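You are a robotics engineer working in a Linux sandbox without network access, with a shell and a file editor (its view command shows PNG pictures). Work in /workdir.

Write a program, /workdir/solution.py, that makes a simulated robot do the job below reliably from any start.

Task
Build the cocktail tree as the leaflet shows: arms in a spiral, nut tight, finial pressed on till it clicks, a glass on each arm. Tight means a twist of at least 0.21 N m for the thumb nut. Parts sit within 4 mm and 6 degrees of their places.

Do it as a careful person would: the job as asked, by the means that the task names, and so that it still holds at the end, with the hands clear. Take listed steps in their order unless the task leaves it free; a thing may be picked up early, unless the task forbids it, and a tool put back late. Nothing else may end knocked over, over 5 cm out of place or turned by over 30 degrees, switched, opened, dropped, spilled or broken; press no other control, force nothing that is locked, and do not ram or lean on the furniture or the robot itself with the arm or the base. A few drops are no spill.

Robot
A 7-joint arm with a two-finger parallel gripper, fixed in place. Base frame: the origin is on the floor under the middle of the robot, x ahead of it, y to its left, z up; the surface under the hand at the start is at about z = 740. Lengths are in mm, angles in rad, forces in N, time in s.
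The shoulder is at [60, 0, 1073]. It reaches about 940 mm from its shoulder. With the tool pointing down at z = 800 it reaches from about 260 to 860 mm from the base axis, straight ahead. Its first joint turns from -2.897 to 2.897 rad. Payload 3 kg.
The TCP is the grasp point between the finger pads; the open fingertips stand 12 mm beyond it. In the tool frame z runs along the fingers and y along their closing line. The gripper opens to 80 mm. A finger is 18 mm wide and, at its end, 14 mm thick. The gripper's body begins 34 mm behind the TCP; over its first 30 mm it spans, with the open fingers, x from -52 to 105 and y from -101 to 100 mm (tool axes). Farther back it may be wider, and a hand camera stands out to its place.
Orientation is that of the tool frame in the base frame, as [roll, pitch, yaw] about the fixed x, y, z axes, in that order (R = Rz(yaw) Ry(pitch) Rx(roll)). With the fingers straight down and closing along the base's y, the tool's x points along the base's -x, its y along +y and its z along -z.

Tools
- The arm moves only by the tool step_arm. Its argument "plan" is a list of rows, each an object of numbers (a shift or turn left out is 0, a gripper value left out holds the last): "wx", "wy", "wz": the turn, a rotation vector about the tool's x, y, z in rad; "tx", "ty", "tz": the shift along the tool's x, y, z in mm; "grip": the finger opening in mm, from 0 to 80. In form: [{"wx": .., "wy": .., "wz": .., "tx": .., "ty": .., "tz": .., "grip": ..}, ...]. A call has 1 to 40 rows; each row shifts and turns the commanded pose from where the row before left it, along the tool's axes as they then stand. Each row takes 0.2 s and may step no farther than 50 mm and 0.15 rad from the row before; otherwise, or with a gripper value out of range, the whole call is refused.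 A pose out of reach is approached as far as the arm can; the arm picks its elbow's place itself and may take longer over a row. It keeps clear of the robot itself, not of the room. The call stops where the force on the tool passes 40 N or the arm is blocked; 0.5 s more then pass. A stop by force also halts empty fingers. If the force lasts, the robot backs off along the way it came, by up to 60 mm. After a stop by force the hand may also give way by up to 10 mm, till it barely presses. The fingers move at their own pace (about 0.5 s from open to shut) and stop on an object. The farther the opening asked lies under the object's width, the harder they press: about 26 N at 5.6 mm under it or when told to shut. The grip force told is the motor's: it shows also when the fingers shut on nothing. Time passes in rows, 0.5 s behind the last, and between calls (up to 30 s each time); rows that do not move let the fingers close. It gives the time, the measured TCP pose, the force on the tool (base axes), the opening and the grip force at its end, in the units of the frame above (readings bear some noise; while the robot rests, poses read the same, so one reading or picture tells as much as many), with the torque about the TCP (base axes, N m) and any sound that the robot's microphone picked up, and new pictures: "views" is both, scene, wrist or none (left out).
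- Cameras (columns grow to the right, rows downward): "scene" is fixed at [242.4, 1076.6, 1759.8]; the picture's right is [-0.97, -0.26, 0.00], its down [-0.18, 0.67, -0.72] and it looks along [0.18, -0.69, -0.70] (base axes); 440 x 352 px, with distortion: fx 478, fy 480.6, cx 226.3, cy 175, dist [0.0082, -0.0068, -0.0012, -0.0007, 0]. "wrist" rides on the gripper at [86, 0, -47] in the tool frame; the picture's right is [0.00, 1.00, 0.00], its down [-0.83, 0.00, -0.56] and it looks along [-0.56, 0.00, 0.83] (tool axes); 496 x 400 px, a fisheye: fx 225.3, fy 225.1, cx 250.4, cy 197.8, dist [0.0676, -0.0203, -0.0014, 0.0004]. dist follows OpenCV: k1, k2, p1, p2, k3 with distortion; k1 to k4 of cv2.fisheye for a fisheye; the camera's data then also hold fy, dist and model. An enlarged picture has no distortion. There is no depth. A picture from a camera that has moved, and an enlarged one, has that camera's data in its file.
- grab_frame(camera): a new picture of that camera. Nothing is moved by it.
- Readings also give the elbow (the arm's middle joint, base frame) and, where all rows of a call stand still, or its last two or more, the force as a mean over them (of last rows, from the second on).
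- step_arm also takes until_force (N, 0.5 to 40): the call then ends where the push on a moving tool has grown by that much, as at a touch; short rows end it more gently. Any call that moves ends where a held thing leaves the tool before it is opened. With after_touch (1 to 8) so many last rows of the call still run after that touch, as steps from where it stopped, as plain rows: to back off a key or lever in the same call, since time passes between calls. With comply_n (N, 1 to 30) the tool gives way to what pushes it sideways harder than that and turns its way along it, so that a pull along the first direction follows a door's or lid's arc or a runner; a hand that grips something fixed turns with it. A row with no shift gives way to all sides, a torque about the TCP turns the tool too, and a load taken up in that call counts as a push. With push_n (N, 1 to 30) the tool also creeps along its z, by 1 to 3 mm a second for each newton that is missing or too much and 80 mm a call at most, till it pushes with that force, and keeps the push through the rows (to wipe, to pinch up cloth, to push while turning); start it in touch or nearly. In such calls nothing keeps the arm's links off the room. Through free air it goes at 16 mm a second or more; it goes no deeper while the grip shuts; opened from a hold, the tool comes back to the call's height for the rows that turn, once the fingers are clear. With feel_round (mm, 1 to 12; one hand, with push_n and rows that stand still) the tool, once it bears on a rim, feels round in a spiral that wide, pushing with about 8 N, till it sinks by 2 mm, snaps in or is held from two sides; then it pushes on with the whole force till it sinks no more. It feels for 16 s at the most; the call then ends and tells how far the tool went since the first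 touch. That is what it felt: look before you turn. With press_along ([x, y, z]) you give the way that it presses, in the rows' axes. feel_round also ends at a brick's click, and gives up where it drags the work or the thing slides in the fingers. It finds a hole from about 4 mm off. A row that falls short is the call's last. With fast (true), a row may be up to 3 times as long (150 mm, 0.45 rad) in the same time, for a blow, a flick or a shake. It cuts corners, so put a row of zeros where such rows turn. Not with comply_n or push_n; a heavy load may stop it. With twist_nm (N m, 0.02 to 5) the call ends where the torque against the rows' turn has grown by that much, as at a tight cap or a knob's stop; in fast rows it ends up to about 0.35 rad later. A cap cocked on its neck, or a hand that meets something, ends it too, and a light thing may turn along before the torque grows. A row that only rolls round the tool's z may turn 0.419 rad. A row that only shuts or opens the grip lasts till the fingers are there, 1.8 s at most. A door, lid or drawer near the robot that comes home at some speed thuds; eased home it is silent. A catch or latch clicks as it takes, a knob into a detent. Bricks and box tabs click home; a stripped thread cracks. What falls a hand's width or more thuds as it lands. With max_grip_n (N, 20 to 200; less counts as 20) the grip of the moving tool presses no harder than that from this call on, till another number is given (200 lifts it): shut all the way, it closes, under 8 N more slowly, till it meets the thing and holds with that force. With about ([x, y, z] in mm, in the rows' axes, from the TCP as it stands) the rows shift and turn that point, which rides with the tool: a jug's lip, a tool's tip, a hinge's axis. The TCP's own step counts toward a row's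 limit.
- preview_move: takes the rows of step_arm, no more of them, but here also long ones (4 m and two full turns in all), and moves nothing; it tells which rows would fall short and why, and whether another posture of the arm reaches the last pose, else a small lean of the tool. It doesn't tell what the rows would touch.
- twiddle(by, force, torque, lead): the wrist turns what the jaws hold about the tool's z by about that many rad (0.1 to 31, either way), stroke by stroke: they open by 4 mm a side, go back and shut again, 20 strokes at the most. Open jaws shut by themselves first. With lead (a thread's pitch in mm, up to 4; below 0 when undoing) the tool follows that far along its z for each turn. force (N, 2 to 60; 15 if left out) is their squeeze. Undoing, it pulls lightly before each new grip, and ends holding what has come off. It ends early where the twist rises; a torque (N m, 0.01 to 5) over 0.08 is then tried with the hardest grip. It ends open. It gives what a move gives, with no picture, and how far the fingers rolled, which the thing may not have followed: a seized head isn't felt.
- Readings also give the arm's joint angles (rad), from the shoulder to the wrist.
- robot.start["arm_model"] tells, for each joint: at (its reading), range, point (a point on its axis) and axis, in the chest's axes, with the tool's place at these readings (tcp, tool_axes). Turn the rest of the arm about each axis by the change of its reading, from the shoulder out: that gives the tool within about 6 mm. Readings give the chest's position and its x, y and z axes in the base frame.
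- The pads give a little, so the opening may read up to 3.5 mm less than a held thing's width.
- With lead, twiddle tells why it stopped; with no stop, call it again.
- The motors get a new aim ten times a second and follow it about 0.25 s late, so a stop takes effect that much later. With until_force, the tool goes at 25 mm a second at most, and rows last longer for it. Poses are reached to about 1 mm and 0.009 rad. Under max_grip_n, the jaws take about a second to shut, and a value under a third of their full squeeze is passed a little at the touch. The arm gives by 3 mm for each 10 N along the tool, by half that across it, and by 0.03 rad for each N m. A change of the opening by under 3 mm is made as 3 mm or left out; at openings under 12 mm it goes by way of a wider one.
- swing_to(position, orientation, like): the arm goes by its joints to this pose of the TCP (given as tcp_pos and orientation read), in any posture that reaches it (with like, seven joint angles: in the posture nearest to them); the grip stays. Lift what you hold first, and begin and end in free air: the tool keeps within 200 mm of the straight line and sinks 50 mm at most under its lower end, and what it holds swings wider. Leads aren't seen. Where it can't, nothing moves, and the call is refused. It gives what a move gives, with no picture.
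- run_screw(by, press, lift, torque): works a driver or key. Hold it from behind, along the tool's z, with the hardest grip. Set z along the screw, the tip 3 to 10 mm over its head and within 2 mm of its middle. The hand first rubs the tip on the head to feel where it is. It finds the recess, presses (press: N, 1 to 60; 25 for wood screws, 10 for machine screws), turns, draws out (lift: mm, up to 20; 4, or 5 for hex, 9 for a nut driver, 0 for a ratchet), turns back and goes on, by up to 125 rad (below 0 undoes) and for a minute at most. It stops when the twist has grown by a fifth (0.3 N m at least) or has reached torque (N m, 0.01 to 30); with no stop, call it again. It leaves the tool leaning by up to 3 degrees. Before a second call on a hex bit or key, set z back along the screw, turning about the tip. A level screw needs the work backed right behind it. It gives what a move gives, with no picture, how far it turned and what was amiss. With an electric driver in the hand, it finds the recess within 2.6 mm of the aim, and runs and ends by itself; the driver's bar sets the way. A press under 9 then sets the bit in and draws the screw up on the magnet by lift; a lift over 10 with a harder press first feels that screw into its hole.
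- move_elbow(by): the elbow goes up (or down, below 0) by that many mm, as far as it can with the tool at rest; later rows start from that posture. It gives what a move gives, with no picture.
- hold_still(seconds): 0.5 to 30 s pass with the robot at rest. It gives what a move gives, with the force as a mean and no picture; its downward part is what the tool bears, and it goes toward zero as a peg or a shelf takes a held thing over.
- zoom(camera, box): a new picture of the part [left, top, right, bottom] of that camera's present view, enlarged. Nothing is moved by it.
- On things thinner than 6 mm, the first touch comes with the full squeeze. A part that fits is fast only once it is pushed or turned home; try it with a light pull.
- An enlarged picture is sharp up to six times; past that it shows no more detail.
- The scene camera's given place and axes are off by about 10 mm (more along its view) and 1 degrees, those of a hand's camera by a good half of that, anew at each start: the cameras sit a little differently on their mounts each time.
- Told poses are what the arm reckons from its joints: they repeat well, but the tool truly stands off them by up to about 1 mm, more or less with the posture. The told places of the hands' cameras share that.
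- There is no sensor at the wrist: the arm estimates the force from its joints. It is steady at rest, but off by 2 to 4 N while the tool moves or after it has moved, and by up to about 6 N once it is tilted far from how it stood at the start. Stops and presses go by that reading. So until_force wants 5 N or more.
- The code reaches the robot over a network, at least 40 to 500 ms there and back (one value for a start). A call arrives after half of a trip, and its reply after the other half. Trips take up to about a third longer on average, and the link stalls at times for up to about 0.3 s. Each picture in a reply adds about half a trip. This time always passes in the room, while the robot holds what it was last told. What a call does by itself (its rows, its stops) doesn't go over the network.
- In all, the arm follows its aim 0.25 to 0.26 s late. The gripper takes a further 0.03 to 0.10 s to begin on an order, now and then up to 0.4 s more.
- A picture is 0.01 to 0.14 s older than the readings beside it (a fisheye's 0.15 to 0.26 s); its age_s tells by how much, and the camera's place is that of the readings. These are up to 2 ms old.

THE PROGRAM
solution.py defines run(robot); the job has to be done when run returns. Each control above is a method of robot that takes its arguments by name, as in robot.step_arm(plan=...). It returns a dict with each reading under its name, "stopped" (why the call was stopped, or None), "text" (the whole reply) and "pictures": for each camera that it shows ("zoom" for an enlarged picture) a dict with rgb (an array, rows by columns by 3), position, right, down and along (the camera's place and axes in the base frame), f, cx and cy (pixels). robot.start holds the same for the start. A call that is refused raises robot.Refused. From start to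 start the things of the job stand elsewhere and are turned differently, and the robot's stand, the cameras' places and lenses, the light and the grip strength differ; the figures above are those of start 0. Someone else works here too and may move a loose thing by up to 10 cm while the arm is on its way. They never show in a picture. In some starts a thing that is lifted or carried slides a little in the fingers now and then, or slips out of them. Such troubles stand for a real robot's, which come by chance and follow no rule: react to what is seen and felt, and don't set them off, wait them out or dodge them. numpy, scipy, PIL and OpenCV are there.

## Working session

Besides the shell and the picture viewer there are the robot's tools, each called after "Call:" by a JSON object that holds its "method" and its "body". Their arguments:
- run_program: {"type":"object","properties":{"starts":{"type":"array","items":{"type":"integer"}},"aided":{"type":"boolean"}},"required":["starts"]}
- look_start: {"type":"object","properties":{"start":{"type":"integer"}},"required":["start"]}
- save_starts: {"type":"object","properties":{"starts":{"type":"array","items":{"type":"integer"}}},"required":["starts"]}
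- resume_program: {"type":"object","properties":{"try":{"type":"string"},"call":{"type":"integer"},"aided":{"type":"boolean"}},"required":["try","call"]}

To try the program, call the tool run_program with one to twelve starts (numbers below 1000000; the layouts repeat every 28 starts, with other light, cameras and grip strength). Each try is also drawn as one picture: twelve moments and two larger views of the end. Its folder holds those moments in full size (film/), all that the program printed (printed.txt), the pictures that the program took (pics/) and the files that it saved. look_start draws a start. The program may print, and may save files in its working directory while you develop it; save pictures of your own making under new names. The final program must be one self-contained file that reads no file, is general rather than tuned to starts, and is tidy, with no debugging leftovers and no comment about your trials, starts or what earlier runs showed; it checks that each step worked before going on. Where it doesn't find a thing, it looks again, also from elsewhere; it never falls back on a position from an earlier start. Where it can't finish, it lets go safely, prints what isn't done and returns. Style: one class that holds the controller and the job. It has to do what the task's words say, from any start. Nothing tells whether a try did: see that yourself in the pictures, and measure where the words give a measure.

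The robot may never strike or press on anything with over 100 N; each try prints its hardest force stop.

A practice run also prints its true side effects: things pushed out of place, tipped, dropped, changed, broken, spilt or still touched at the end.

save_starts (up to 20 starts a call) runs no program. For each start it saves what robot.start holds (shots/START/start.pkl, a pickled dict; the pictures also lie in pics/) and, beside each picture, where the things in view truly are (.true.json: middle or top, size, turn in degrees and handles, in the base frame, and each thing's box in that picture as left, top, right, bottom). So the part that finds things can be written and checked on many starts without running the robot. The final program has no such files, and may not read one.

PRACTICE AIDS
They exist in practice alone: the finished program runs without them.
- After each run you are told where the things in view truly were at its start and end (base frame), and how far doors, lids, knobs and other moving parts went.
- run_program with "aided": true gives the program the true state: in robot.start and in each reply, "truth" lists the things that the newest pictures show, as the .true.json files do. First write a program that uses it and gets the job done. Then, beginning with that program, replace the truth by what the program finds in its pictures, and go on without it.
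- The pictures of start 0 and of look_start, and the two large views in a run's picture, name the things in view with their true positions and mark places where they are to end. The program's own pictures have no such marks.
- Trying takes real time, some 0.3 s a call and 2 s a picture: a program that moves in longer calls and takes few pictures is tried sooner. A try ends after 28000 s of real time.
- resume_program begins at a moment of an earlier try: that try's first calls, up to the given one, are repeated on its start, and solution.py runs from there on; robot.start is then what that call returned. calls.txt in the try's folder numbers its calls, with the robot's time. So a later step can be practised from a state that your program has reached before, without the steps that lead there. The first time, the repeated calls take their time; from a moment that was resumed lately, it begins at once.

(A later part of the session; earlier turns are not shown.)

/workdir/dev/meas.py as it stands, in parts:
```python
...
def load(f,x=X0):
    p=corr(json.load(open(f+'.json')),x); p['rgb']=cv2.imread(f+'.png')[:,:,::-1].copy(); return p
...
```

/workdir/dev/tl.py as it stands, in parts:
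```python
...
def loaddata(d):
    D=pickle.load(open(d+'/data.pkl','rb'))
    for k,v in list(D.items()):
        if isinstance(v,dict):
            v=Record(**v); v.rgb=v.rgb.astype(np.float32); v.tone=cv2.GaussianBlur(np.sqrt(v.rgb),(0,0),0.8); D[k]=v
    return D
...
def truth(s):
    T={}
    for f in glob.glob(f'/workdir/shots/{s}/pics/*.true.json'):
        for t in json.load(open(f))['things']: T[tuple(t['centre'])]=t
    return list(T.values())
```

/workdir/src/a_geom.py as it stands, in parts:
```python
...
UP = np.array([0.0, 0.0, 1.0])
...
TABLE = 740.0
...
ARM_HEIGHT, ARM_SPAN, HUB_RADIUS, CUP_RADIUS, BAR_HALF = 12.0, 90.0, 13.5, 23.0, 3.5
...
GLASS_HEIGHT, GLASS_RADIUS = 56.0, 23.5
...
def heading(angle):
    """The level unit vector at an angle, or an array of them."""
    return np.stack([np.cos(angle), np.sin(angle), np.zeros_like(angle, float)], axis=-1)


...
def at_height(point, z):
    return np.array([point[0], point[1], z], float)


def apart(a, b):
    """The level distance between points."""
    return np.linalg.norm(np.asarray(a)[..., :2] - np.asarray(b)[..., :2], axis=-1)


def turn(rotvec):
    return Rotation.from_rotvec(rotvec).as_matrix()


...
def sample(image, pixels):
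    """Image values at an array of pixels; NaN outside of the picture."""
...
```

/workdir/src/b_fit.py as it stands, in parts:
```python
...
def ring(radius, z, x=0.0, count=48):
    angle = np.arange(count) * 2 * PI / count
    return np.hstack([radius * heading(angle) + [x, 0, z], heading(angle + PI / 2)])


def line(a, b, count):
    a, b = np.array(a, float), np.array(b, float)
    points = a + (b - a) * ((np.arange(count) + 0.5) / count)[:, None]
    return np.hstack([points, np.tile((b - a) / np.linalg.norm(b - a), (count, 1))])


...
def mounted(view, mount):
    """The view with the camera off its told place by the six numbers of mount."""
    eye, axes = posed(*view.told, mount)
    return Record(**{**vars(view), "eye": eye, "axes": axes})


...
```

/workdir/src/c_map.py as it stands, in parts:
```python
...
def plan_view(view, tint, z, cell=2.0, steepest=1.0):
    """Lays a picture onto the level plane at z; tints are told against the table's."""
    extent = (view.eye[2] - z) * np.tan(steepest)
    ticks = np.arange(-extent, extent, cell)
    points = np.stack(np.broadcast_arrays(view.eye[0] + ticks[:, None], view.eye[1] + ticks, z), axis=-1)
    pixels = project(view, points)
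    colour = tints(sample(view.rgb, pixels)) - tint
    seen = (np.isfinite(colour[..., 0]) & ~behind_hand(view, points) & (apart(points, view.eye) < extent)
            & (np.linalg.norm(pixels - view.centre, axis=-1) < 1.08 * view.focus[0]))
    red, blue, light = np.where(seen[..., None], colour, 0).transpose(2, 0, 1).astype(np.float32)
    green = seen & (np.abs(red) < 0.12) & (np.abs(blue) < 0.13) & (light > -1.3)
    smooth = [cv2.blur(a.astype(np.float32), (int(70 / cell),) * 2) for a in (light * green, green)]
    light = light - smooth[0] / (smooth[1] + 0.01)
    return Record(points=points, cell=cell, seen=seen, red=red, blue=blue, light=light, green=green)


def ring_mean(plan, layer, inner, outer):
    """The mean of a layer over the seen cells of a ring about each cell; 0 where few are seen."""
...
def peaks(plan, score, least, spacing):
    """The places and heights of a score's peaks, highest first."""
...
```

View /workdir/v/m.png

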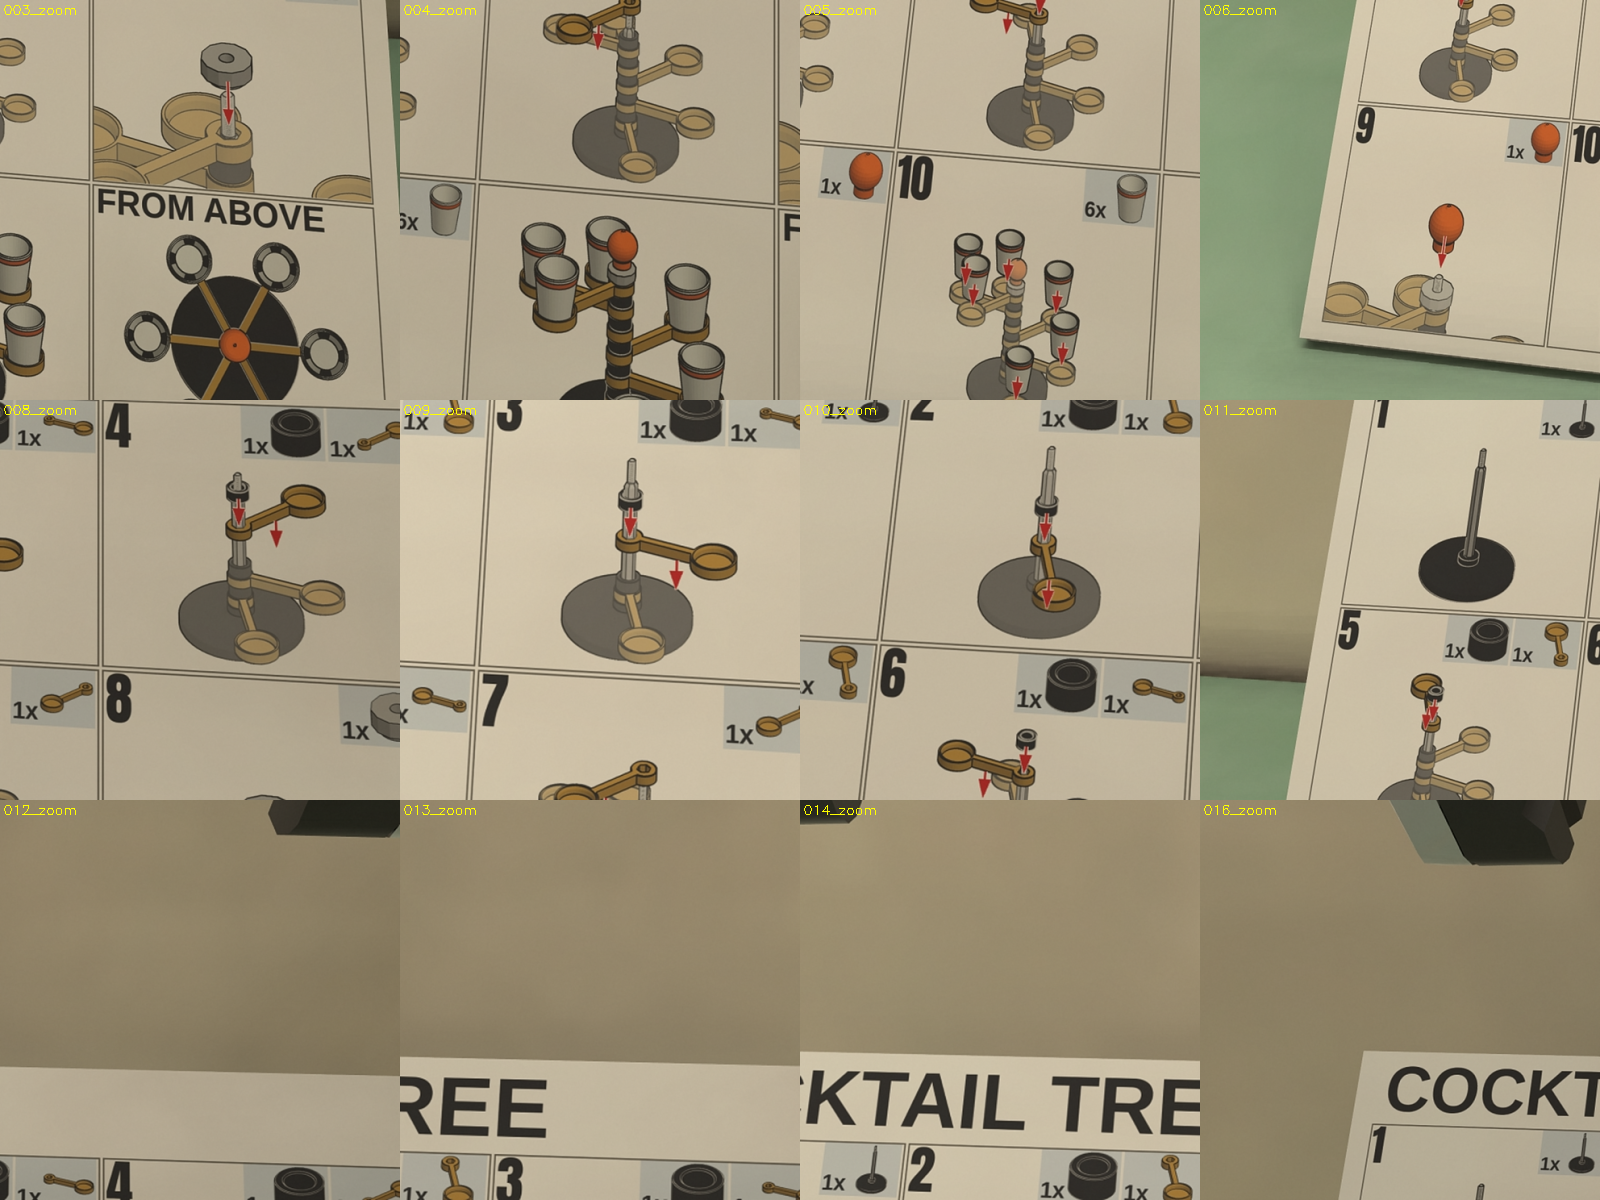

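```bash
cd /workdir && python3 - <<'EOF'
s=open('src/c_map.py').read()
s=s.replace("""    light = light - smooth[0] / (smooth[1] + 0.01)
    return Record(points=points, cell=cell, seen=seen, red=red, blue=blue, light=light, green=green)""","""    light = light - (smooth[0] + 0.01 * np.sum(light * green) / (1 + green.sum())) / (smooth[1] + 0.01)
    return Record(points=points, cell=cell, seen=seen, red=red, blue=blue, light=light, green=green,
                  bare=green & (light > -0.4))""")
s+='''

def spot_arms(view, tint):
    plan = plan_view(view, tint, TABLE + ARM_HEIGHT / 2)
    brass = (plan.red > 0.12) & ((plan.red - plan.blue > 0.2) | (plan.light > 0.2))
    layers = np.dstack([brass, plan.seen & ~brass]).astype(np.float32)
    angles = np.radians(np.arange(0, 360, 2.0))
    axes = turn(angles[:, None] * UP)
    inside = [line((30, 0, 0), (72, 0, 0), 12), ring(10.5, 0, count=12)]
    outside = [np.vstack([line((22, y, 0), (56, y, 0), 8) for y in (-17, 17)]), ring(25, 0, count=12)[2:-1]]
    found = []
    for cup, score in peaks(plan, ring_mean(plan, brass, 0, 20) * ring_mean(plan, plan.green, 33, 40), 0.4, 40):
        for layer, shapes in enumerate((inside, outside)):
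            for shape in shapes:
                points = cup + (shape[:, :3] - [ARM_SPAN, 0, 0]) @ np.swapaxes(axes, 1, 2)
                cells = (points - plan.points[0, 0])[..., 1::-1] / plan.cell
                score = score * np.nan_to_num(sample(layers, cells)[..., layer]).mean(1)
        score = ndimage.gaussian_filter1d(score, 1.0, mode="wrap")
        if score.max() > 0.25:
            angle = angles[score.argmax()]
            found.append((cup - ARM_SPAN * heading(angle), angle, score.max()))
    return found


def spot_parts(view, tint):
    """The loose parts that a wide picture shows on the table."""
    low = plan_view(view, tint, TABLE + 9)
    high = plan_view(view, tint, TABLE + GLASS_HEIGHT - 4)
    grey = (low.red > 0.1) & (low.red < 0.55) & (low.blue > 0.06) & (low.light > -0.6)
    orange = (low.red > 0.65) & (low.red + low.blue > 0.45)
    marked = (high.light < -0.2) | (high.red > 0.17)
    scores = {
        "spacer": (low, 22, ring_mean(low, low.light < -0.45, 0, 11) * ring_mean(low, low.bare, 20, 26)),
        "nut": (low, 30, ring_mean(low, grey, 5, 13) * ring_mean(low, low.green, 22, 28)),
        "finial": (low, 40, ring_mean(low, orange, 0, 14) * ring_mean(low, low.green, 27, 34)),
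        "glass": (high, 44, ring_mean(high, marked, 18.5, 23) * ring_mean(high, ~marked, 0, 13)
                  * ring_mean(high, high.green, 29, 36))}
    found = [("arm", *arm) for arm in spot_arms(view, tint)]
    for kind, (plan, spacing, score) in scores.items():
        found += [(kind, place, 0.0, height) for place, height in peaks(plan, score, 0.15, spacing)]
    return [Record(kind=kind, place=at_height(place, TABLE), angle=angle, score=score)
            for kind, place, angle, score in found]
'''
open('src/c_map.py','w').write(s)
EOF
cat > t.py <<'EOF'
exec(open('dev/tl.py').read())
import time,collections
C=pickle.load(open('dev/cal.pkl','rb'))
R=collections.defaultdict(list)
for s in C:
    D=loaddata(f'runs/010_start{s}'); m,f=C[s]; T=truth(s); G=[]
    for k in('sur0','sur1','sur2','sur3','wide0','wide4'):
        v=mounted(D[k],m); t=time.time(); P=spot_parts(v,D['tint']); dt=time.time()-t
        for p in P:
            c=p.place+49.5*heading(p.angle)*(p.kind=='arm')
            for g in G:
                if g[0]==p.kind and apart(g[1],c)<15: g[2].append(p.score); break
            else: G.append([p.kind,c,[p.score]])
    print('start',s,dt)
    for g in sorted(G,key=lambda g:(g[0],-max(g[2]))):
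        t=min(T,key=lambda t:apart(t['centre'],g[1])); d=apart(t['centre'],g[1]); ok=d<15 and g[0] in t['name']
        if not ok or min(g[2])<.3: print('  ',g[0],g[1][:2].round(),np.array(g[2]),'OK' if ok else t['name']+' %.0f'%d)
    for t in T:
        if not any(apart(t['centre'],g[1])<15 and g[0] in t['name'] for g in G): print('   MISSED',t['name'],t['centre'])
EOF
python3 t.py
```

```text
start 0 0.5589511394500732
   glass [ 221. -367.] [0.6] banded shooter glass 164
   glass [489. 397.] [0.18 0.55] tree arm 83
   glass [341. -65.] [0.36] tree spacer 32
   glass [483.  23.] [0.35] tree arm 122
   glass [325. -44.] [0.3  0.34 0.31] tree spacer 10
   glass [487.  75.] [0.31] tree arm 105
   glass [405.  99.] [0.3] tree arm 22
   glass [ 586. -261.] [0.3] tree spacer 53
   glass [404. 117.] [0.29] tree arm 31
   glass [375.  90.] [0.28 0.29] tree arm 9
   glass [635. 374.] [0.29] tree arm 39
   glass [703. 273.] [0.28] tree arm 46
   glass [503. 297.] [0.28] tree arm 19
   glass [387.  69.] [0.28] tree arm 24
   glass [473. 284.] [0.28] tree arm 38
   glass [615. 110.] [0.28 0.18] tree arm 40
   glass [631.  97.] [0.28] tree arm 25
   glass [653. 373.] [0.27] tree arm 36
   glass [499. 283.] [0.27] tree arm 32
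   glass [ 506. -343.] [0.27] banded shooter glass 46
   glass [517. 453.] [0.26] tree arm 36
   glass [533.  38.] [0.19 0.26] tree arm 139
   glass [ 550. -255.] [0.26] tree spacer 62
   glass [ 468. -105.] [0.25 0.2 ] tree spacer 122
   glass [ 739. -611.] [0.25] banded shooter glass 120
   glass [717. 206.] [0.25] tree arm 58
   glass [333. -93.] [0.25] tree spacer 31
   glass [498. -53.] [0.24] tree spacer 168
   glass [493. 495.] [0.24] tree arm 15
   glass [ 364. -311.] [0.24] banded shooter glass 45
   glass [387. 247.] [0.24] tree arm 128
   glass [539. -99.] [0.24] banded shooter glass 189
   glass [373. 258.] [0.23] tree arm 134
   glass [ 486. -405.] [0.23] tree spacer 51
   glass [519. 531.] [0.23] tree arm 45
   glass [ 422. -333.] [0.23] banded shooter glass 42
   glass [ 789. -309.] [0.22] banded shooter glass 162
   glass [434. 111.] [0.22 0.2 ] tree arm 54
   glass [511. 233.] [0.22] tree arm 84
   glass [935. 423.] [0.22] tree arm 252
   glass [ 381. -134.] [0.2  0.22 0.19] tree spacer 31
   glass [821. 125.] [0.22 0.18] tree arm 152
   glass [743. 475.] [0.21] tree arm 111
   glass [ 449. -113.] [0.21] tree spacer 101
   glass [579. 400.] [0.21] tree arm 75
   glass [435.   0.] [0.21 0.2 ] tree arm 106
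   glass [357. 133.] [0.21] tree arm 48
   glass [432. -27.] [0.21] tree spacer 102
   glass [533. -46.] [0.21] tree arm 194
   glass [ 407. -563.] [0.21] tree spacer 159
   glass [769. 191.] [0.21] tree arm 70
   glass [ 535. -269.] [0.21] tree spacer 59
   glass [403. 403.] [0.19 0.21] tree arm 128
   glass [441. -56.] [0.21 0.2 ] tree spacer 112
   glass [ 303. -537.] [0.21] banded shooter glass 203
   glass [ 793. -413.] [0.21] banded shooter glass 148
   glass [ 516. -207.] [0.21] banded shooter glass 111
   glass [356. 159.] [0.2] tree arm 72
   glass [353. 198.] [0.2] tree arm 110
   glass [ 781. -457.] [0.2] banded shooter glass 150
   glass [447. 551.] [0.2] tree arm 87
   glass [591.  73.] [0.2] tree arm 71
   glass [ 757. -545.] [0.2] banded shooter glass 114
   glass [ 747. -323.] [0.2] banded shooter glass 119
   glass [682.  -3.] [0.19 0.2 ] tree arm 111
   glass [454. -81.] [0.2] tree spacer 120
   glass [518. -95.] [0.2] tree spacer 173
   glass [ 271. -191.] [0.2] tree spacer 94
   glass [ 665. -303.] [0.2] banded shooter glass 87
   glass [587. 517.] [0.2] tree arm 86
   glass [ 333. -153.] [0.2] tree spacer 22
   glass [ 609. -267.] [0.2] tree spacer 58
   glass [ 634. -271.] [0.2] tree spacer 74
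   glass [673. -28.] [0.2  0.19 0.19] tree arm 134
   glass [931. 138.] [0.2] tree arm 220
   glass [ 568. -193.] [0.2] tree spacer 120
   glass [801. 459.] [0.2] tree arm 155
   glass [311.  40.] [0.2 0.2] tree spacer 78
   glass [ 246. -205.] [0.19 0.2 ] tree spacer 122
   glass [883. 437.] [0.2] tree arm 227
   glass [341. 175.] [0.2] tree arm 93
   glass [ 245. -519.] [0.2] banded shooter glass 218
   glass [372.  33.] [0.2] tree arm 61
   glass [ 635. -189.] [0.2] tree spacer 139
   glass [707.  65.] [0.2] tree arm 66
   glass [ 650. -121.] [0.2] tree spacer 207
   glass [327. 121.] [0.2 0.2] tree arm 64
   glass [ 798. -375.] [0.2] banded shooter glass 152
   glass [451. 222.] [0.18 0.2 ] tree arm 102
   glass [ 550. -207.] [0.2] tree spacer 108
   glass [275. -96.] [0.19 0.2 ] tree spacer 37
   glass [687.  53.] [0.19 0.2  0.19] tree arm 61
   glass [573. -25.] [0.2] tree arm 154
   glass [ 229. -267.] [0.2] tree spacer 175
   glass [570. -41.] [0.2] tree arm 169
   glass [480.  47.] [0.2] tree arm 106
   glass [452.  17.] [0.19] tree arm 102
   glass [302.   5.] [0.19] tree spacer 49
   glass [361. 249.] [0.19] tree arm 149
   glass [ 481. -439.] [0.19] tree spacer 36
   glass [668. -53.] [0.19] tree arm 159
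   glass [415. 449.] [0.19] tree arm 99
   glass [668.  87.] [0.19] tree arm 23
   glass [653. -94.] [0.18 0.19 0.19 0.19] tree arm 199
   glass [ 285. -133.] [0.19] tree spacer 61
   glass [707. 123.] [0.19] tree arm 55
   glass [315. -21.] [0.19] tree spacer 21
   glass [633. 117.] [0.19] tree arm 25
   glass [395. 350.] [0.19] tree arm 106
   glass [ 181. -445.] [0.19] banded shooter glass 224
   glass [765. 216.] [0.19] tree arm 45
   glass [737. 103.] [0.19] tree arm 82
   glass [741. 120.] [0.19 0.17] tree arm 88
   glass [751. 145.] [0.19] tree arm 104
   glass [375. 299.] [0.19] tree arm 121
   glass [ 623. -200.] [0.18 0.19] tree spacer 124
   glass [ 269. -115.] [0.19] tree spacer 54
   glass [327. 100.] [0.19 0.19] tree arm 57
   glass [663. 179.] [0.19] tree arm 75
   glass [292. -75.] [0.19] tree spacer 15
   glass [ 636. -169.] [0.19 0.19] tree spacer 157
   glass [340.  37.] [0.19] tree arm 71
   glass [701.  88.] [0.18 0.19] tree arm 49
   glass [477. 249.] [0.19] tree arm 68
   glass [ 268. -167.] [0.19] tree spacer 87
   glass [789. 129.] [0.18] tree arm 135
   glass [391.  32.] [0.18] tree arm 61
   glass [383.   1.] [0.18] tree spacer 63
   glass [ 696. -309.] [0.18] banded shooter glass 93
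   glass [440. 143.] [0.18] tree arm 75
   glass [867. 132.] [0.18] tree arm 174
   glass [677. 136.] [0.18] tree arm 38
   glass [ 420. -467.] [0.18] tree spacer 98
   glass [649.  67.] [0.18] tree arm 39
   glass [ 358. -115.] [0.18] tree spacer 29
   glass [654. 105.] [0.18] tree arm 1
   glass [493. -95.] [0.17] tree spacer 149
   glass [ 445. -491.] [0.16] tree spacer 84
   nut [ 435. -528.] [0.56 0.91] tree spacer 114
   nut [624.  63.] [0.24 0.32 0.74 0.18] tree arm 52
   nut [482.  20.] [0.64] tree arm 122
   nut [519.  26.] [0.59 0.63] tree arm 151
   nut [555. -14.] [0.6] tree arm 155
   nut [ 479. -124.] [0.58] tree spacer 128
   nut [616. 438.] [0.58] tree arm 48
   nut [522. -75.] [0.56 0.55] tree spacer 183
   nut [558. -31.] [0.56] tree arm 167
   nut [560. -67.] [0.56] tree arm 196
   nut [ 659. -270.] [0.5  0.54 0.45] tree spacer 97
   nut [549. -54.] [0.4  0.53 0.39] tree arm 191
   nut [500. 124.] [0.53] tree arm 120
   nut [ 816. -312.] [0.52] banded shooter glass 185
   nut [559.  24.] [0.47] tree arm 125
   nut [864.  86.] [0.46] tree arm 207
   nut [734.  10.] [0.44 0.33 0.33] tree arm 123
   nut [309. 186.] [0.42 0.43] tree arm 119
   nut [712. -72.] [0.42] tree arm 186
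   nut [486. -70.] [0.41 0.36] tree spacer 152
   nut [546.  11.] [0.4  0.39] tree arm 143
   nut [456. -12.] [0.39] tree spacer 127
   nut [502.  27.] [0.39] tree arm 135
   nut [475. -58.] [0.38] tree spacer 146
   nut [1000.  133.] [0.37] tree arm 283
   nut [516. 350.] [0.35] tree arm 41
   nut [ 678. -206.] [0.35] tree spacer 150
   nut [762. 112.] [0.35 0.25 0.19] tree arm 107
   nut [248. -41.] [0.24 0.35] tree spacer 69
   nut [842. 121.] [0.34] tree arm 166
   nut [934. 129.] [0.34] tree arm 227
   nut [794. 106.] [0.33 0.34] tree arm 139
   nut [259.   6.] [0.34] tree spacer 82
   nut [318. 229.] [0.34] tree arm 151
   nut [ 839. -386.] [0.34] banded shooter glass 192
   nut [ 801. -362.] [0.34] banded shooter glass 157
   nut [806. 136.] [0.34] tree arm 135
   nut [ 721. -312.] [0.34] banded shooter glass 106
   nut [276.  65.] [0.34 0.33] tree arm 111
   nut [830.  96.] [0.33] tree arm 175
   nut [716. -55.] [0.33 0.33 0.33] tree arm 171
   nut [840. 152.] [0.33] tree arm 141
   nut [304. 161.] [0.33 0.33] tree arm 105
   nut [728. -11.] [0.33 0.33] tree arm 137
   nut [ 682. -185.] [0.32 0.33 0.33] tree spacer 169
   nut [706. -91.] [0.33 0.33 0.33 0.33] tree arm 202
   nut [231. -98.] [0.33 0.33 0.25] tree spacer 79
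   nut [ 216. -574.] [0.33] banded shooter glass 279
   nut [ 687. -156.] [0.33 0.33] tree spacer 194
   nut [271.  48.] [0.33] tree spacer 102
   nut [281.  86.] [0.32] tree arm 103
   nut [294. 108.] [0.32] tree arm 91
   nut [ 866. -292.] [0.32] banded shooter glass 239
   nut [ 193. -236.] [0.3  0.32] tree spacer 184
   nut [ 668. -237.] [0.32 0.31 0.32] tree spacer 122
   nut [740.  33.] [0.32 0.32] tree arm 111
   nut [746.  50.] [0.32] tree arm 107
   nut [ 704. -284.] [0.32] banded shooter glass 119
   nut [ 574. -312.] [0.32] tree spacer 1
   nut [ 132. -462.] [0.32] banded shooter glass 276
   nut [324. 248.] [0.31] tree arm 167
   nut [ 221. -142.] [0.31] tree spacer 108
   nut [312. 212.] [0.23 0.31] tree arm 139
   nut [ 670. -220.] [0.31] tree spacer 134
   nut [ 292. -592.] [0.31] banded shooter glass 258
   nut [ 400. -620.] [0.3] tree spacer 208
   nut [ 356. -610.] [0.3] tree spacer 228
   nut [ 148. -406.] [0.3] banded shooter glass 243
   nut [880. 170.] [0.29] tree arm 160
   nut [ 202. -191.] [0.22 0.29] tree spacer 155
   nut [787. 122.] [0.26] tree arm 134
   nut [657. 120.] [0.25] tree arm 15
   nut [ 164. -358.] [0.24] banded shooter glass 220
   nut [358. 380.] [0.2] tree arm 152
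   spacer [ 652. -392.] [0.71] banded shooter glass 6
   spacer [472. -71.] [0.4  0.37 0.63 0.39] tree spacer 140
   spacer [522. -79.] [0.51 0.63] tree spacer 182
   spacer [ 535. -386.] [0.61 0.24] banded shooter glass 12
   spacer [ 650. -552.] [0.6] banded shooter glass 15
   spacer [ 375. -356.] [0.51] banded shooter glass 10
   spacer [ 391. -246.] [0.5] banded shooter glass 20
   spacer [1004.  462.] [0.46] tree arm 330
   spacer [782. 522.] [0.45] tree arm 171
   spacer [346. 314.] [0.33 0.44 0.23] tree arm 149
   spacer [342.  62.] [0.15 0.17 0.36 0.42 0.23] tree arm 52
   spacer [778. 240.] [0.42] tree arm 37
   spacer [ 359. -378.] [0.41] banded shooter glass 37
   spacer [388. 474.] [0.33 0.41] tree arm 119
   spacer [656. 396.] [0.2  0.41] tree arm 13
   spacer [450. -27.] [0.4  0.4  0.4  0.39] tree spacer 120
   spacer [462.   7.] [0.4 0.4 0.4] tree arm 116
   spacer [484.  25.] [0.39 0.4  0.33] tree arm 121
   spacer [454. -44.] [0.4] tree spacer 124
   spacer [500. -83.] [0.4] tree spacer 160
   spacer [501.  32.] [0.4] tree arm 132
   spacer [560. -52.] [0.19 0.4 ] tree arm 183
   spacer [ 209. -188.] [0.32 0.35 0.39] tree spacer 149
   spacer [ 523. -406.] [0.39] banded shooter glass 35
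   spacer [626. 562.] [0.38] tree arm 141
   spacer [ 383. -386.] [0.38] banded shooter glass 35
   spacer [416. 134.] [0.32 0.33 0.34 0.37 0.33] tree arm 52
   spacer [512. 356.] [0.22 0.25 0.37] tree arm 45
   spacer [ 532. -252.] [0.36] tree spacer 74
   spacer [474. 253.] [0.2  0.36] tree arm 65
   spacer [270.  31.] [0.36 0.35] tree spacer 90
   spacer [ 415. -270.] [0.35] banded shooter glass 36
   spacer [ 222. -144.] [0.35 0.33] tree spacer 109
   spacer [322. 224.] [0.35] tree arm 145
   spacer [253. -22.] [0.35] tree spacer 76
   spacer [244. -61.] [0.34 0.35 0.33 0.35] tree spacer 65
   spacer [610. 432.] [0.25 0.35] tree arm 50
   spacer [860. 498.] [0.35] tree arm 225
   spacer [260.  -7.] [0.35] tree spacer 76
   spacer [277.  54.] [0.35] tree spacer 104
   spacer [544. 584.] [0.35] tree arm 104
   spacer [308. 176.] [0.35] tree arm 113
   spacer [946. 476.] [0.35] tree arm 297
   spacer [244. -78.] [0.35] tree spacer 63
   spacer [514. 592.] [0.35] tree arm 105
   spacer [600. 568.] [0.35] tree arm 124
   spacer [800. 272.] [0.28 0.35 0.17] tree arm 56
   spacer [298. 136.] [0.35] tree arm 96
   spacer [402. 518.] [0.35] tree arm 108
   spacer [572. 576.] [0.35] tree arm 110
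   spacer [334. 270.] [0.34] tree arm 167
   spacer [470. 604.] [0.34] tree arm 122
   spacer [282.  76.] [0.34] tree arm 103
   spacer [914. 484.] [0.34] tree arm 271
   spacer [410. 550.] [0.34] tree arm 114
   spacer [690. 240.] [0.34] tree arm 58
   spacer [ 230. -115.] [0.34] tree spacer 86
   spacer [ 558. -408.] [0.26 0.34] banded shooter glass 38
   spacer [490. 423.] [0.33] tree arm 66
   spacer [382. 448.] [0.33] tree arm 130
   spacer [ 230. -130.] [0.32] tree spacer 94
   spacer [356. 356.] [0.32] tree arm 145
   spacer [295. 120.] [0.32] tree arm 93
   spacer [362. 375.] [0.32] tree arm 146
   spacer [370. 407.] [0.31] tree arm 155
   spacer [620.  68.] [0.31 0.23 0.3  0.2  0.3 ] tree arm 51
   spacer [ 880. -372.] [0.31] banded shooter glass 233
   spacer [ 863. -436.] [0.28 0.31] banded shooter glass 222
   spacer [ 578. -374.] [0.31] banded shooter glass 39
   spacer [ 379. -262.] [0.31] banded shooter glass 39
   spacer [ 800. -672.] [0.31] banded shooter glass 206
   spacer [ 424. -214.] [0.3] banded shooter glass 26
   spacer [ 892. -332.] [0.3] banded shooter glass 251
   spacer [478. 295.] [0.2 0.3] tree arm 26
   spacer [ 400. -368.] [0.3] banded shooter glass 23
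   spacer [ 172. -330.] [0.28] banded shooter glass 213
   spacer [ 202. -400.] [0.28] banded shooter glass 189
   spacer [520. 530.] [0.28] tree arm 45
   spacer [686. 150.] [0.27] tree arm 55
   spacer [764. 245.] [0.27] tree arm 22
   spacer [416. 588.] [0.26] tree arm 135
   spacer [698. 134.] [0.2  0.2  0.25] tree arm 52
   spacer [638.  92.] [0.24] tree arm 21
   spacer [376.  40.] [0.23] tree arm 54
   spacer [554.  16.] [0.22] tree arm 135
   spacer [568. -35.] [0.21] tree arm 164
   spacer [ 376. -234.] [0.21] banded shooter glass 32
   spacer [ 393. -400.] [0.2] banded shooter glass 50
   spacer [ 696. -382.] [0.19] banded shooter glass 49
   spacer [654. 121.] [0.15 0.19] tree arm 16
   spacer [395. 102.] [0.19] tree arm 14
   spacer [366.  84.] [0.18] tree arm 20
   spacer [702. 392.] [0.18] tree arm 51
   spacer [660. 150.] [0.18] tree arm 46
   spacer [760. 274.] [0.18] tree arm 22
   spacer [ 680. -424.] [0.18] banded shooter glass 48
   spacer [383.  80.] [0.17] tree arm 13
   spacer [383.  56.] [0.17] tree arm 37
   spacer [ 349. -390.] [0.17] banded shooter glass 52
   spacer [ 405. -298.] [0.17] banded shooter glass 57
   spacer [ 844. -494.] [0.16] banded shooter glass 206
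   spacer [492. 466.] [0.16] tree arm 26
   spacer [ 182. -370.] [0.16] banded shooter glass 203
   spacer [676. 108.] [0.15] tree arm 21
   spacer [ 700. -560.] [0.15] banded shooter glass 61
start 1 0.5516023635864258
   arm [424. 617.] [0.91 0.4  0.92 0.33 0.91 0.28] OK
   glass [561.   9.] [0.73 0.58] tree spacer 71
   glass [338. 374.] [0.36] tree arm 113
   glass [467. 262.] [0.33 0.21] tree spacer 60
   glass [302. 566.] [0.31] tree arm 57
   glass [380. 398.] [0.2  0.2  0.31] tree arm 104
   glass [419. 399.] [0.3] tree arm 122
   glass [358. 566.] [0.3] tree arm 73
   glass [350. 460.] [0.29 0.28] tree arm 36
   glass [375. 603.] [0.29] tree arm 48
   glass [240. 396.] [0.29 0.28] tree arm 19
< truncated lines 331-1585 >
...lass [428. 495.] [0.33] tree arm 31
   glass [535. 323.] [0.32 0.2 ] tree spacer 120
   glass [401. 447.] [0.32] tree arm 48
   glass [465. 409.] [0.2  0.31 0.2 ] tree arm 110
   glass [227. 515.] [0.29 0.31] tree arm 32
   glass [296. 351.] [0.31 0.28 0.29] tree arm 10
   glass [722. 239.] [0.2  0.29] tree spacer 42
   glass [415. 421.] [0.29] tree arm 76
   glass [443. 475.] [0.29] tree arm 50
   glass [192. 661.] [0.29] tree arm 42
   glass [324. 337.] [0.28 0.29] tree arm 28
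   glass [399. 493.] [0.28] tree arm 3
   glass [442. 765.] [0.28] tree arm 32
   glass [376. 637.] [0.27] tree arm 25
   glass [395. 119.] [0.27] banded shooter glass 66
   glass [496. 313.] [0.27] tree spacer 107
   glass [210. 539.] [0.27] tree arm 23
   glass [289. 317.] [0.26 0.23] tree arm 25
   glass [360. 595.] [0.26] tree arm 52
   glass [1016.  153.] [0.26] tree spacer 242
   glass [381.  95.] [0.26 0.25 0.26] banded shooter glass 94
   glass [225. 785.] [0.26] tree arm 112
   glass [383. 571.] [0.25] tree arm 60
   glass [117. 725.] [0.25] tree arm 57
   glass [378. 521.] [0.25] tree arm 32
   glass [374. 135.] [0.25] banded shooter glass 67
   glass [548.  73.] [0.25] tree spacer 57
   glass [463. 741.] [0.25] tree arm 36
   glass [209. 673.] [0.25] tree arm 50
   glass [799. -71.] [0.24] banded shooter glass 141
   glass [395. 589.] [0.24] tree arm 40
   glass [462. 111.] [0.24] tree spacer 60
   glass [678. 249.] [0.23] tree spacer 56
   glass [254. 353.] [0.23] tree arm 44
   glass [486. 239.] [0.23 0.17] tree spacer 39
   glass [226. 359.] [0.22] tree arm 72
   glass [550. 313.] [0.22] tree spacer 115
   glass [197. 629.] [0.22] tree arm 71
   glass [157. 497.] [0.22] tree arm 46
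   glass [614. 201.] [0.22] banded shooter glass 47
   glass [586. 655.] [0.22 0.18] tree arm 166
   glass [454. 963.] [0.22] tree arm 188
   glass [134. 523.] [0.21] tree arm 62
   glass [292. 869.] [0.21] tree arm 203
   glass [ 26. 707.] [0.21] tree arm 137
   glass [946. 273.] [0.21] tree spacer 200
   glass [ 48. 663.] [0.2  0.21] tree arm 118
   glass [890. 319.] [0.21] tree spacer 188
   glass [ 617. -183.] [0.21] banded shooter glass 136
   glass [516. 577.] [0.21] tree arm 127
   glass [413. 305.] [0.21 0.2 ] tree arm 122
   glass [738. 177.] [0.21] tree spacer 37
   glass [593.  57.] [0.21] tree spacer 36
   glass [508. 193.] [0.21] tree spacer 13
   glass [253. 671.] [0.21] tree arm 92
   glass [673. 325.] [0.19 0.21 0.19 0.2 ] tree spacer 129
   glass [786. 241.] [0.21] tree spacer 72
   glass [463. 265.] [0.21 0.2 ] tree spacer 74
   glass [401. 349.] [0.2 0.2] tree arm 105
   glass [681. 227.] [0.2] tree spacer 37
   glass [203. 447.] [0.2] tree arm 74
   glass [439. 281.] [0.2] tree spacer 101
   glass [519. 273.] [0.2] tree spacer 68
   glass [751. -37.] [0.2] banded shooter glass 93
   glass [178. 799.] [0.2] tree arm 109
   glass [350. 149.] [0.2] banded shooter glass 80
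   glass [344. 399.] [0.2] tree arm 76
   glass [581. 497.] [0.2] tree arm 184
   glass [194. 411.] [0.2] tree arm 110
   glass [ 618. -201.] [0.2] banded shooter glass 154
   glass [ 99. 589.] [0.2] tree arm 119
   glass [303. 235.] [0.2] tree arm 106
   glass [134. 775.] [0.2] tree arm 88
   glass [402. 931.] [0.2] tree arm 171
   glass [509.  85.] [0.2] tree spacer 31
   glass [133. 627.] [0.2] tree arm 71
   glass [529. 725.] [0.2] tree arm 76
   glass [697. 289.] [0.18 0.2 ] tree spacer 90
   glass [830. -79.] [0.2] banded shooter glass 173
   glass [335. 179.] [0.19 0.2 ] banded shooter glass 90
   glass [502. 741.] [0.2] tree arm 45
   glass [553. 337.] [0.2] tree spacer 139
   glass [435. 639.] [0.2] tree arm 36
   glass [629. 401.] [0.2  0.19] tree spacer 216
   glass [ 92. 751.] [0.2] tree arm 92
   glass [336. 893.] [0.2] tree arm 180
   glass [ 544. -191.] [0.2] banded shooter glass 179
   glass [310. 251.] [0.2] tree arm 91
   glass [547. 597.] [0.2] tree arm 150
   glass [444. -17.] [0.2] tree spacer 90
   glass [486. -95.] [0.2] tree spacer 154
   glass [361. 173.] [0.19] banded shooter glass 64
   glass [ 760. -121.] [0.19] banded shooter glass 122
   glass [ 74. 617.] [0.19] tree arm 116
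   glass [158. 473.] [0.19] tree arm 61
   glass [ 708. -155.] [0.19] banded shooter glass 114
   glass [751. 247.] [0.19] tree spacer 65
   glass [752. -61.] [0.19] banded shooter glass 94
   glass [540. 553.] [0.19] tree arm 154
   glass [301. 499.] [0.19] tree arm 96
   glass [483. 597.] [0.19] tree arm 89
   glass [555. 581.] [0.19] tree arm 162
   glass [335. 219.] [0.19] banded shooter glass 99
   glass [487. 203.] [0.19] tree spacer 20
   glass [390. 767.] [0.19] tree arm 83
   glass [415.  39.] [0.19] tree spacer 80
   glass [100. 573.] [0.19] tree arm 109
   glass [418.  59.] [0.19] tree spacer 74
   glass [596. 461.] [0.19] tree arm 202
   glass [673. 739.] [0.19] tree arm 203
   glass [342. 197.] [0.19] banded shooter glass 85
   glass [191. 429.] [0.19] tree arm 92
   glass [555. 525.] [0.19 0.19] tree arm 161
   glass [645. 371.] [0.19 0.19] tree spacer 182
   glass [231. 399.] [0.19] tree arm 87
   glass [589. 671.] [0.19] tree arm 157
   glass [363. 373.] [0.18 0.19] tree arm 74
   glass [289. 257.] [0.19] tree arm 84
   glass [428. 603.] [0.19] tree arm 38
   glass [275. 513.] [0.19] tree arm 79
   glass [465. 603.] [0.19] tree arm 70
   glass [607. 437.] [0.19 0.19] tree arm 218
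   glass [439.  -3.] [0.19] tree spacer 81
   glass [ 520. -153.] [0.19] banded shooter glass 171
   glass [112. 649.] [0.19] tree arm 66
   glass [337. 477.] [0.19] tree arm 63
   glass [567. 505.] [0.19] tree arm 170
   glass [654. 351.] [0.19] tree spacer 159
   glass [541. 575.] [0.18] tree arm 151
   glass [369. 315.] [0.18] tree arm 77
   glass [240. 487.] [0.18] tree arm 56
   glass [469. 555.] [0.18] tree arm 94
   glass [ 677. -149.] [0.18] banded shooter glass 97
   glass [879. 271.] [0.18] tree spacer 145
   glass [307. 455.] [0.18] tree arm 98
   glass [260. 527.] [0.18] tree arm 65
   glass [328. 537.] [0.18] tree arm 81
   glass [432. 655.] [0.18] tree arm 42
   glass [514.  47.] [0.18] tree spacer 26
   glass [363. 495.] [0.18] tree arm 34
   glass [515. 229.] [0.17] tree spacer 25
   glass [596.  43.] [0.17] tree spacer 22
   nut [388.  78.] [0.74 0.72 0.92 0.56 0.74] tree spacer 106
   nut [458. 390.] [0.57 0.39 0.63] tree arm 121
   nut [551. 220.] [0.63] tree spacer 46
   nut [430. 354.] [0.62] tree arm 135
   nut [520. 314.] [0.61 0.4  0.59 0.38] tree spacer 109
   nut [520. 370.] [0.61 0.6  0.4  0.4 ] tree spacer 165
   nut [446. 484.] [0.41 0.5  0.59] tree arm 50
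   nut [368. 442.] [0.58] tree arm 60
   nut [530. 346.] [0.4  0.55 0.39] tree spacer 142
   nut [774. 262.] [0.49 0.54 0.43] tree spacer 92
   nut [552. 340.] [0.54] tree spacer 142
   nut [492. 412.] [0.52] tree arm 126
   nut [608. 535.] [0.47 0.34 0.35 0.34] tree arm 214
   nut [482. 292.] [0.47 0.43] tree spacer 90
   nut [648. 657.] [0.47] tree arm 212
   nut [ 634. -260.] [0.46 0.38] banded shooter glass 208
   nut [656. 454.] [0.34 0.34 0.45 0.34] tree spacer 259
   nut [394. 424.] [0.45] tree arm 71
   nut [183. 364.] [0.42 0.32] tree arm 116
   nut [910. 344.] [0.42] tree spacer 220
   nut [ 672. -240.] [0.41] banded shooter glass 187
   nut [ 832. -146.] [0.41 0.31] banded shooter glass 196
   nut [440. 380.] [0.4] tree arm 123
   nut [474. 396.] [0.4] tree arm 125
   nut [506. 208.] [0.4] tree spacer 2
   nut [444. 310.] [0.21 0.39] tree spacer 122
   nut [ 804. -164.] [0.39] banded shooter glass 182
   nut [731. 328.] [0.34 0.38] tree spacer 130
   nut [566. 607.] [0.38 0.25] tree arm 167
   nut [358. 515.] [0.38] tree arm 44
   nut [726. 780.] [0.36] tree arm 253
   nut [742. 312.] [0.36 0.34 0.34] tree spacer 118
   nut [302. 148.] [0.35] banded shooter glass 127
   nut [1010.  304.] [0.35] tree spacer 271
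   nut [ 738. -202.] [0.35 0.31] banded shooter glass 168
   nut [708. 202.] [0.35] tree spacer 2
   nut [268. 208.] [0.34] tree arm 136
   nut [610. 654.] [0.34] tree arm 183
   nut [632. 494.] [0.34 0.34 0.34] tree arm 235
   nut [698. 752.] [0.34] tree arm 226
   nut [397. -12.] [0.34] tree spacer 119
   nut [682. 412.] [0.33 0.34 0.34] tree spacer 214
   nut [712. 362.] [0.34 0.34 0.34 0.33] tree spacer 162
   nut [616. 522.] [0.34] tree arm 221
   nut [668. 434.] [0.34] tree spacer 237
   nut [749. 298.] [0.34] tree spacer 107
   nut [336.  90.] [0.34 0.31] banded shooter glass 126
   nut [662. 712.] [0.34] tree arm 200
   nut [582. 648.] [0.34] tree arm 168
   nut [318. 122.] [0.33] banded shooter glass 121
   nut [226. 286.] [0.33 0.33] tree arm 89
   nut [580. 632.] [0.33] tree arm 179
   nut [ 524. -238.] [0.33] banded shooter glass 229
   nut [940. 290.] [0.33] tree spacer 204
   nut [832. 270.] [0.33] tree spacer 115
   nut [874. 278.] [0.33] tree spacer 147
   nut [142. 425.] [0.27 0.33] tree arm 111
   nut [604. 704.] [0.33] tree arm 150
   nut [200. 334.] [0.33] tree arm 96
   nut [234. 270.] [0.33] tree arm 94
   nut [410. -36.] [0.32] tree spacer 126
   nut [296. 164.] [0.32] banded shooter glass 130
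   nut [254. 246.] [0.32] tree arm 104
   nut [418. -50.] [0.32] tree spacer 132
   nut [ 696. -228.] [0.32] banded shooter glass 179
   nut [ 768. -186.] [0.32] banded shooter glass 172
   nut [ 506. -204.] [0.32] banded shooter glass 215
   nut [936. 380.] [0.31] tree spacer 264
   nut [ 470. -144.] [0.31] tree spacer 204
   nut [376.  20.] [0.28 0.21 0.3 ] tree spacer 122
   nut [388.   0.] [0.3] tree spacer 120
   nut [ 88. 517.] [0.25] tree arm 109
   nut [ 72. 547.] [0.24] tree arm 127
   nut [352. 619.] [0.21] tree arm 50
   nut [590.  22.] [0.17] tree spacer 1
   spacer [740.  76.] [0.74] banded shooter glass 13
   spacer [932. 170.] [0.72] tree spacer 157
   spacer [478. 286.] [0.4  0.39 0.34 0.63 0.4 ] tree spacer 85
   spacer [525. 134.] [0.63] banded shooter glass 14
   spacer [664. -72.] [0.63] banded shooter glass 19
   spacer [516. 300.] [0.4  0.61] tree spacer 95
   spacer [421. 170.] [0.6] banded shooter glass 9
   spacer [643. 136.] [0.56] banded shooter glass 25
   spacer [426. 362.] [0.39 0.4  0.39 0.54] tree arm 132
   spacer [132. 837.] [0.35 0.49] tree arm 148
   spacer [ 94. 815.] [0.35 0.49] tree arm 141
   spacer [ 74. 796.] [0.49] tree arm 137
   spacer [184. 860.] [0.48] tree arm 169
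   spacer [ 478. 1039.] [0.47] tree arm 263
   spacer [286. 927.] [0.45] tree arm 240
   spacer [158. 853.] [0.44] tree arm 161
   spacer [-14. 706.] [0.44] tree arm 177
   spacer [440. 300.] [0.4  0.41 0.4  0.4 ] tree spacer 116
   spacer [376.  26.] [0.31 0.34 0.4 ] tree spacer 121
   spacer [422. 332.] [0.4 0.4 0.4] tree arm 126
   spacer [120. 470.] [0.34 0.4 ] tree arm 91
   spacer [429. 312.] [0.4] tree spacer 132
   spacer [250. 335.] [0.39 0.31 0.32 0.33] tree arm 47
   spacer [532. 364.] [0.29 0.38] tree spacer 160
   spacer [250. 492.] [0.2  0.38] tree arm 61
   spacer [550. 128.] [0.37] banded shooter glass 34
   spacer [160. 524.] [0.36] tree arm 36
   spacer [522. 779.] [0.36 0.34] tree arm 49
   spacer [288. 180.] [0.36 0.33] banded shooter glass 137
   spacer [260. 232.] [0.36] tree arm 115
   spacer [241. 268.] [0.35] tree arm 92
   spacer [302. 156.] [0.35 0.35] banded shooter glass 125
   spacer [196. 345.] [0.35] tree arm 101
   spacer [ 52. 589.] [0.33 0.35] tree arm 152
   spacer [166. 395.] [0.35] tree arm 130
   spacer [272. 212.] [0.35] tree arm 131
   spacer [436. 658.] [0.35] tree arm 46
   spacer [ 44. 785.] [0.35] tree arm 151
   spacer [400. 993.] [0.35] tree arm 229
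   spacer [398. 622.] [0.19 0.35] tree arm 7
   spacer [ 14. 657.] [0.35 0.35] tree arm 154
   spacer [ 434. 1013.] [0.35] tree arm 240
   spacer [328. 951.] [0.34] tree arm 227
   spacer [136. 447.] [0.34] tree arm 96
   spacer [ 12. 767.] [0.34] tree arm 169
   spacer [376. 979.] [0.34] tree arm 225
   spacer [228. 289.] [0.34] tree arm 86
   spacer [315. 142.] [0.34 0.34] banded shooter glass 116
   spacer [ 32. 628.] [0.34] tree arm 146
   spacer [ -2. 683.] [0.34] tree arm 166
   spacer [356. 967.] [0.34] tree arm 224
   spacer [344.  86.] [0.34] banded shooter glass 122
   spacer [482. 773.] [0.19 0.34] tree arm 9
   spacer [332. 106.] [0.34 0.23] banded shooter glass 117
   spacer [390.   4.] [0.34] tree spacer 116
   spacer [642. 192.] [0.33] banded shooter glass 32
   spacer [440. 793.] [0.25 0.33] tree arm 37
   spacer [ 76. 550.] [0.33] tree arm 123
   spacer [104. 501.] [0.33] tree arm 95
   spacer [218. 516.] [0.32] tree arm 23
   spacer [360. 604.] [0.32] tree arm 47
   spacer [438. 616.] [0.2  0.32] tree arm 40
   spacer [148. 535.] [0.32 0.31] tree arm 50
   spacer [380. 490.] [0.32 0.25] tree arm 18
   spacer [306. 355.] [0.17 0.32] tree arm 17
   spacer [210. 701.] [0.19 0.31] tree arm 47
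   spacer [ 450. -102.] [0.31] tree spacer 167
   spacer [450. 148.] [0.3] banded shooter glass 39
   spacer [414. 214.] [0.3] banded shooter glass 38
   spacer [400. 162.] [0.3] banded shooter glass 30
   spacer [694. -66.] [0.3] banded shooter glass 37
   spacer [668. 170.] [0.3] banded shooter glass 32
   spacer [518. 114.] [0.3] banded shooter glass 33
   spacer [176. 691.] [0.17 0.29] tree arm 13
   spacer [996. 342.] [0.29] tree spacer 280
   spacer [388. 186.] [0.28 0.29] banded shooter glass 38
   spacer [410. 146.] [0.29 0.26] banded shooter glass 35
   spacer [348. 520.] [0.29] tree arm 55
   spacer [496. 122.] [0.28] banded shooter glass 35
   spacer [1102.  164.] [0.28] tree spacer 327
   spacer [434. 152.] [0.28] banded shooter glass 27
   spacer [442. 483.] [0.18 0.16 0.23 0.28] tree arm 46
   spacer [668. -90.] [0.28] banded shooter glass 38
   spacer [982. 366.] [0.28] tree spacer 285
   spacer [532. 170.] [0.27] banded shooter glass 25
   spacer [140. 660.] [0.27] tree arm 39
   spacer [324. 366.] [0.22 0.27] tree arm 38
   spacer [762. 110.] [0.27] banded shooter glass 39
   spacer [146. 432.] [0.27] tree arm 102
   spacer [444. 750.] [0.26] tree arm 39
   spacer [1014.  310.] [0.25] tree spacer 276
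   spacer [114. 697.] [0.22 0.25] tree arm 50
   spacer [658. 124.] [0.24] banded shooter glass 41
   spacer [1030.  280.] [0.24] tree spacer 277
   spacer [724.  74.] [0.24] banded shooter glass 14
   spacer [266. 324.] [0.24] tree arm 34
   spacer [680. 158.] [0.24] banded shooter glass 43
   spacer [636. 156.] [0.24] banded shooter glass 4
   spacer [418. 755.] [0.23] tree arm 59
   spacer [766.  72.] [0.23] banded shooter glass 37
   spacer [358. 344.] [0.23] tree arm 62
   spacer [230. 528.] [0.23] tree arm 35
   spacer [502. 168.] [0.23] banded shooter glass 29
   spacer [447. 130.] [0.22] banded shooter glass 53
   spacer [520. 390.] [0.22] tree arm 162
   spacer [742. -54.] [0.21] banded shooter glass 83
   spacer [454. 655.] [0.16 0.21] tree arm 59
   spacer [412. 486.] [0.2] tree arm 18
   spacer [348. 615.] [0.16 0.19] tree arm 54
   spacer [454. 400.] [0.16] tree arm 111
   spacer [276. 343.] [0.16] tree arm 21
   spacer [563. 102.] [0.16] banded shooter glass 61
   spacer [1058.  230.] [0.15] tree spacer 289
```

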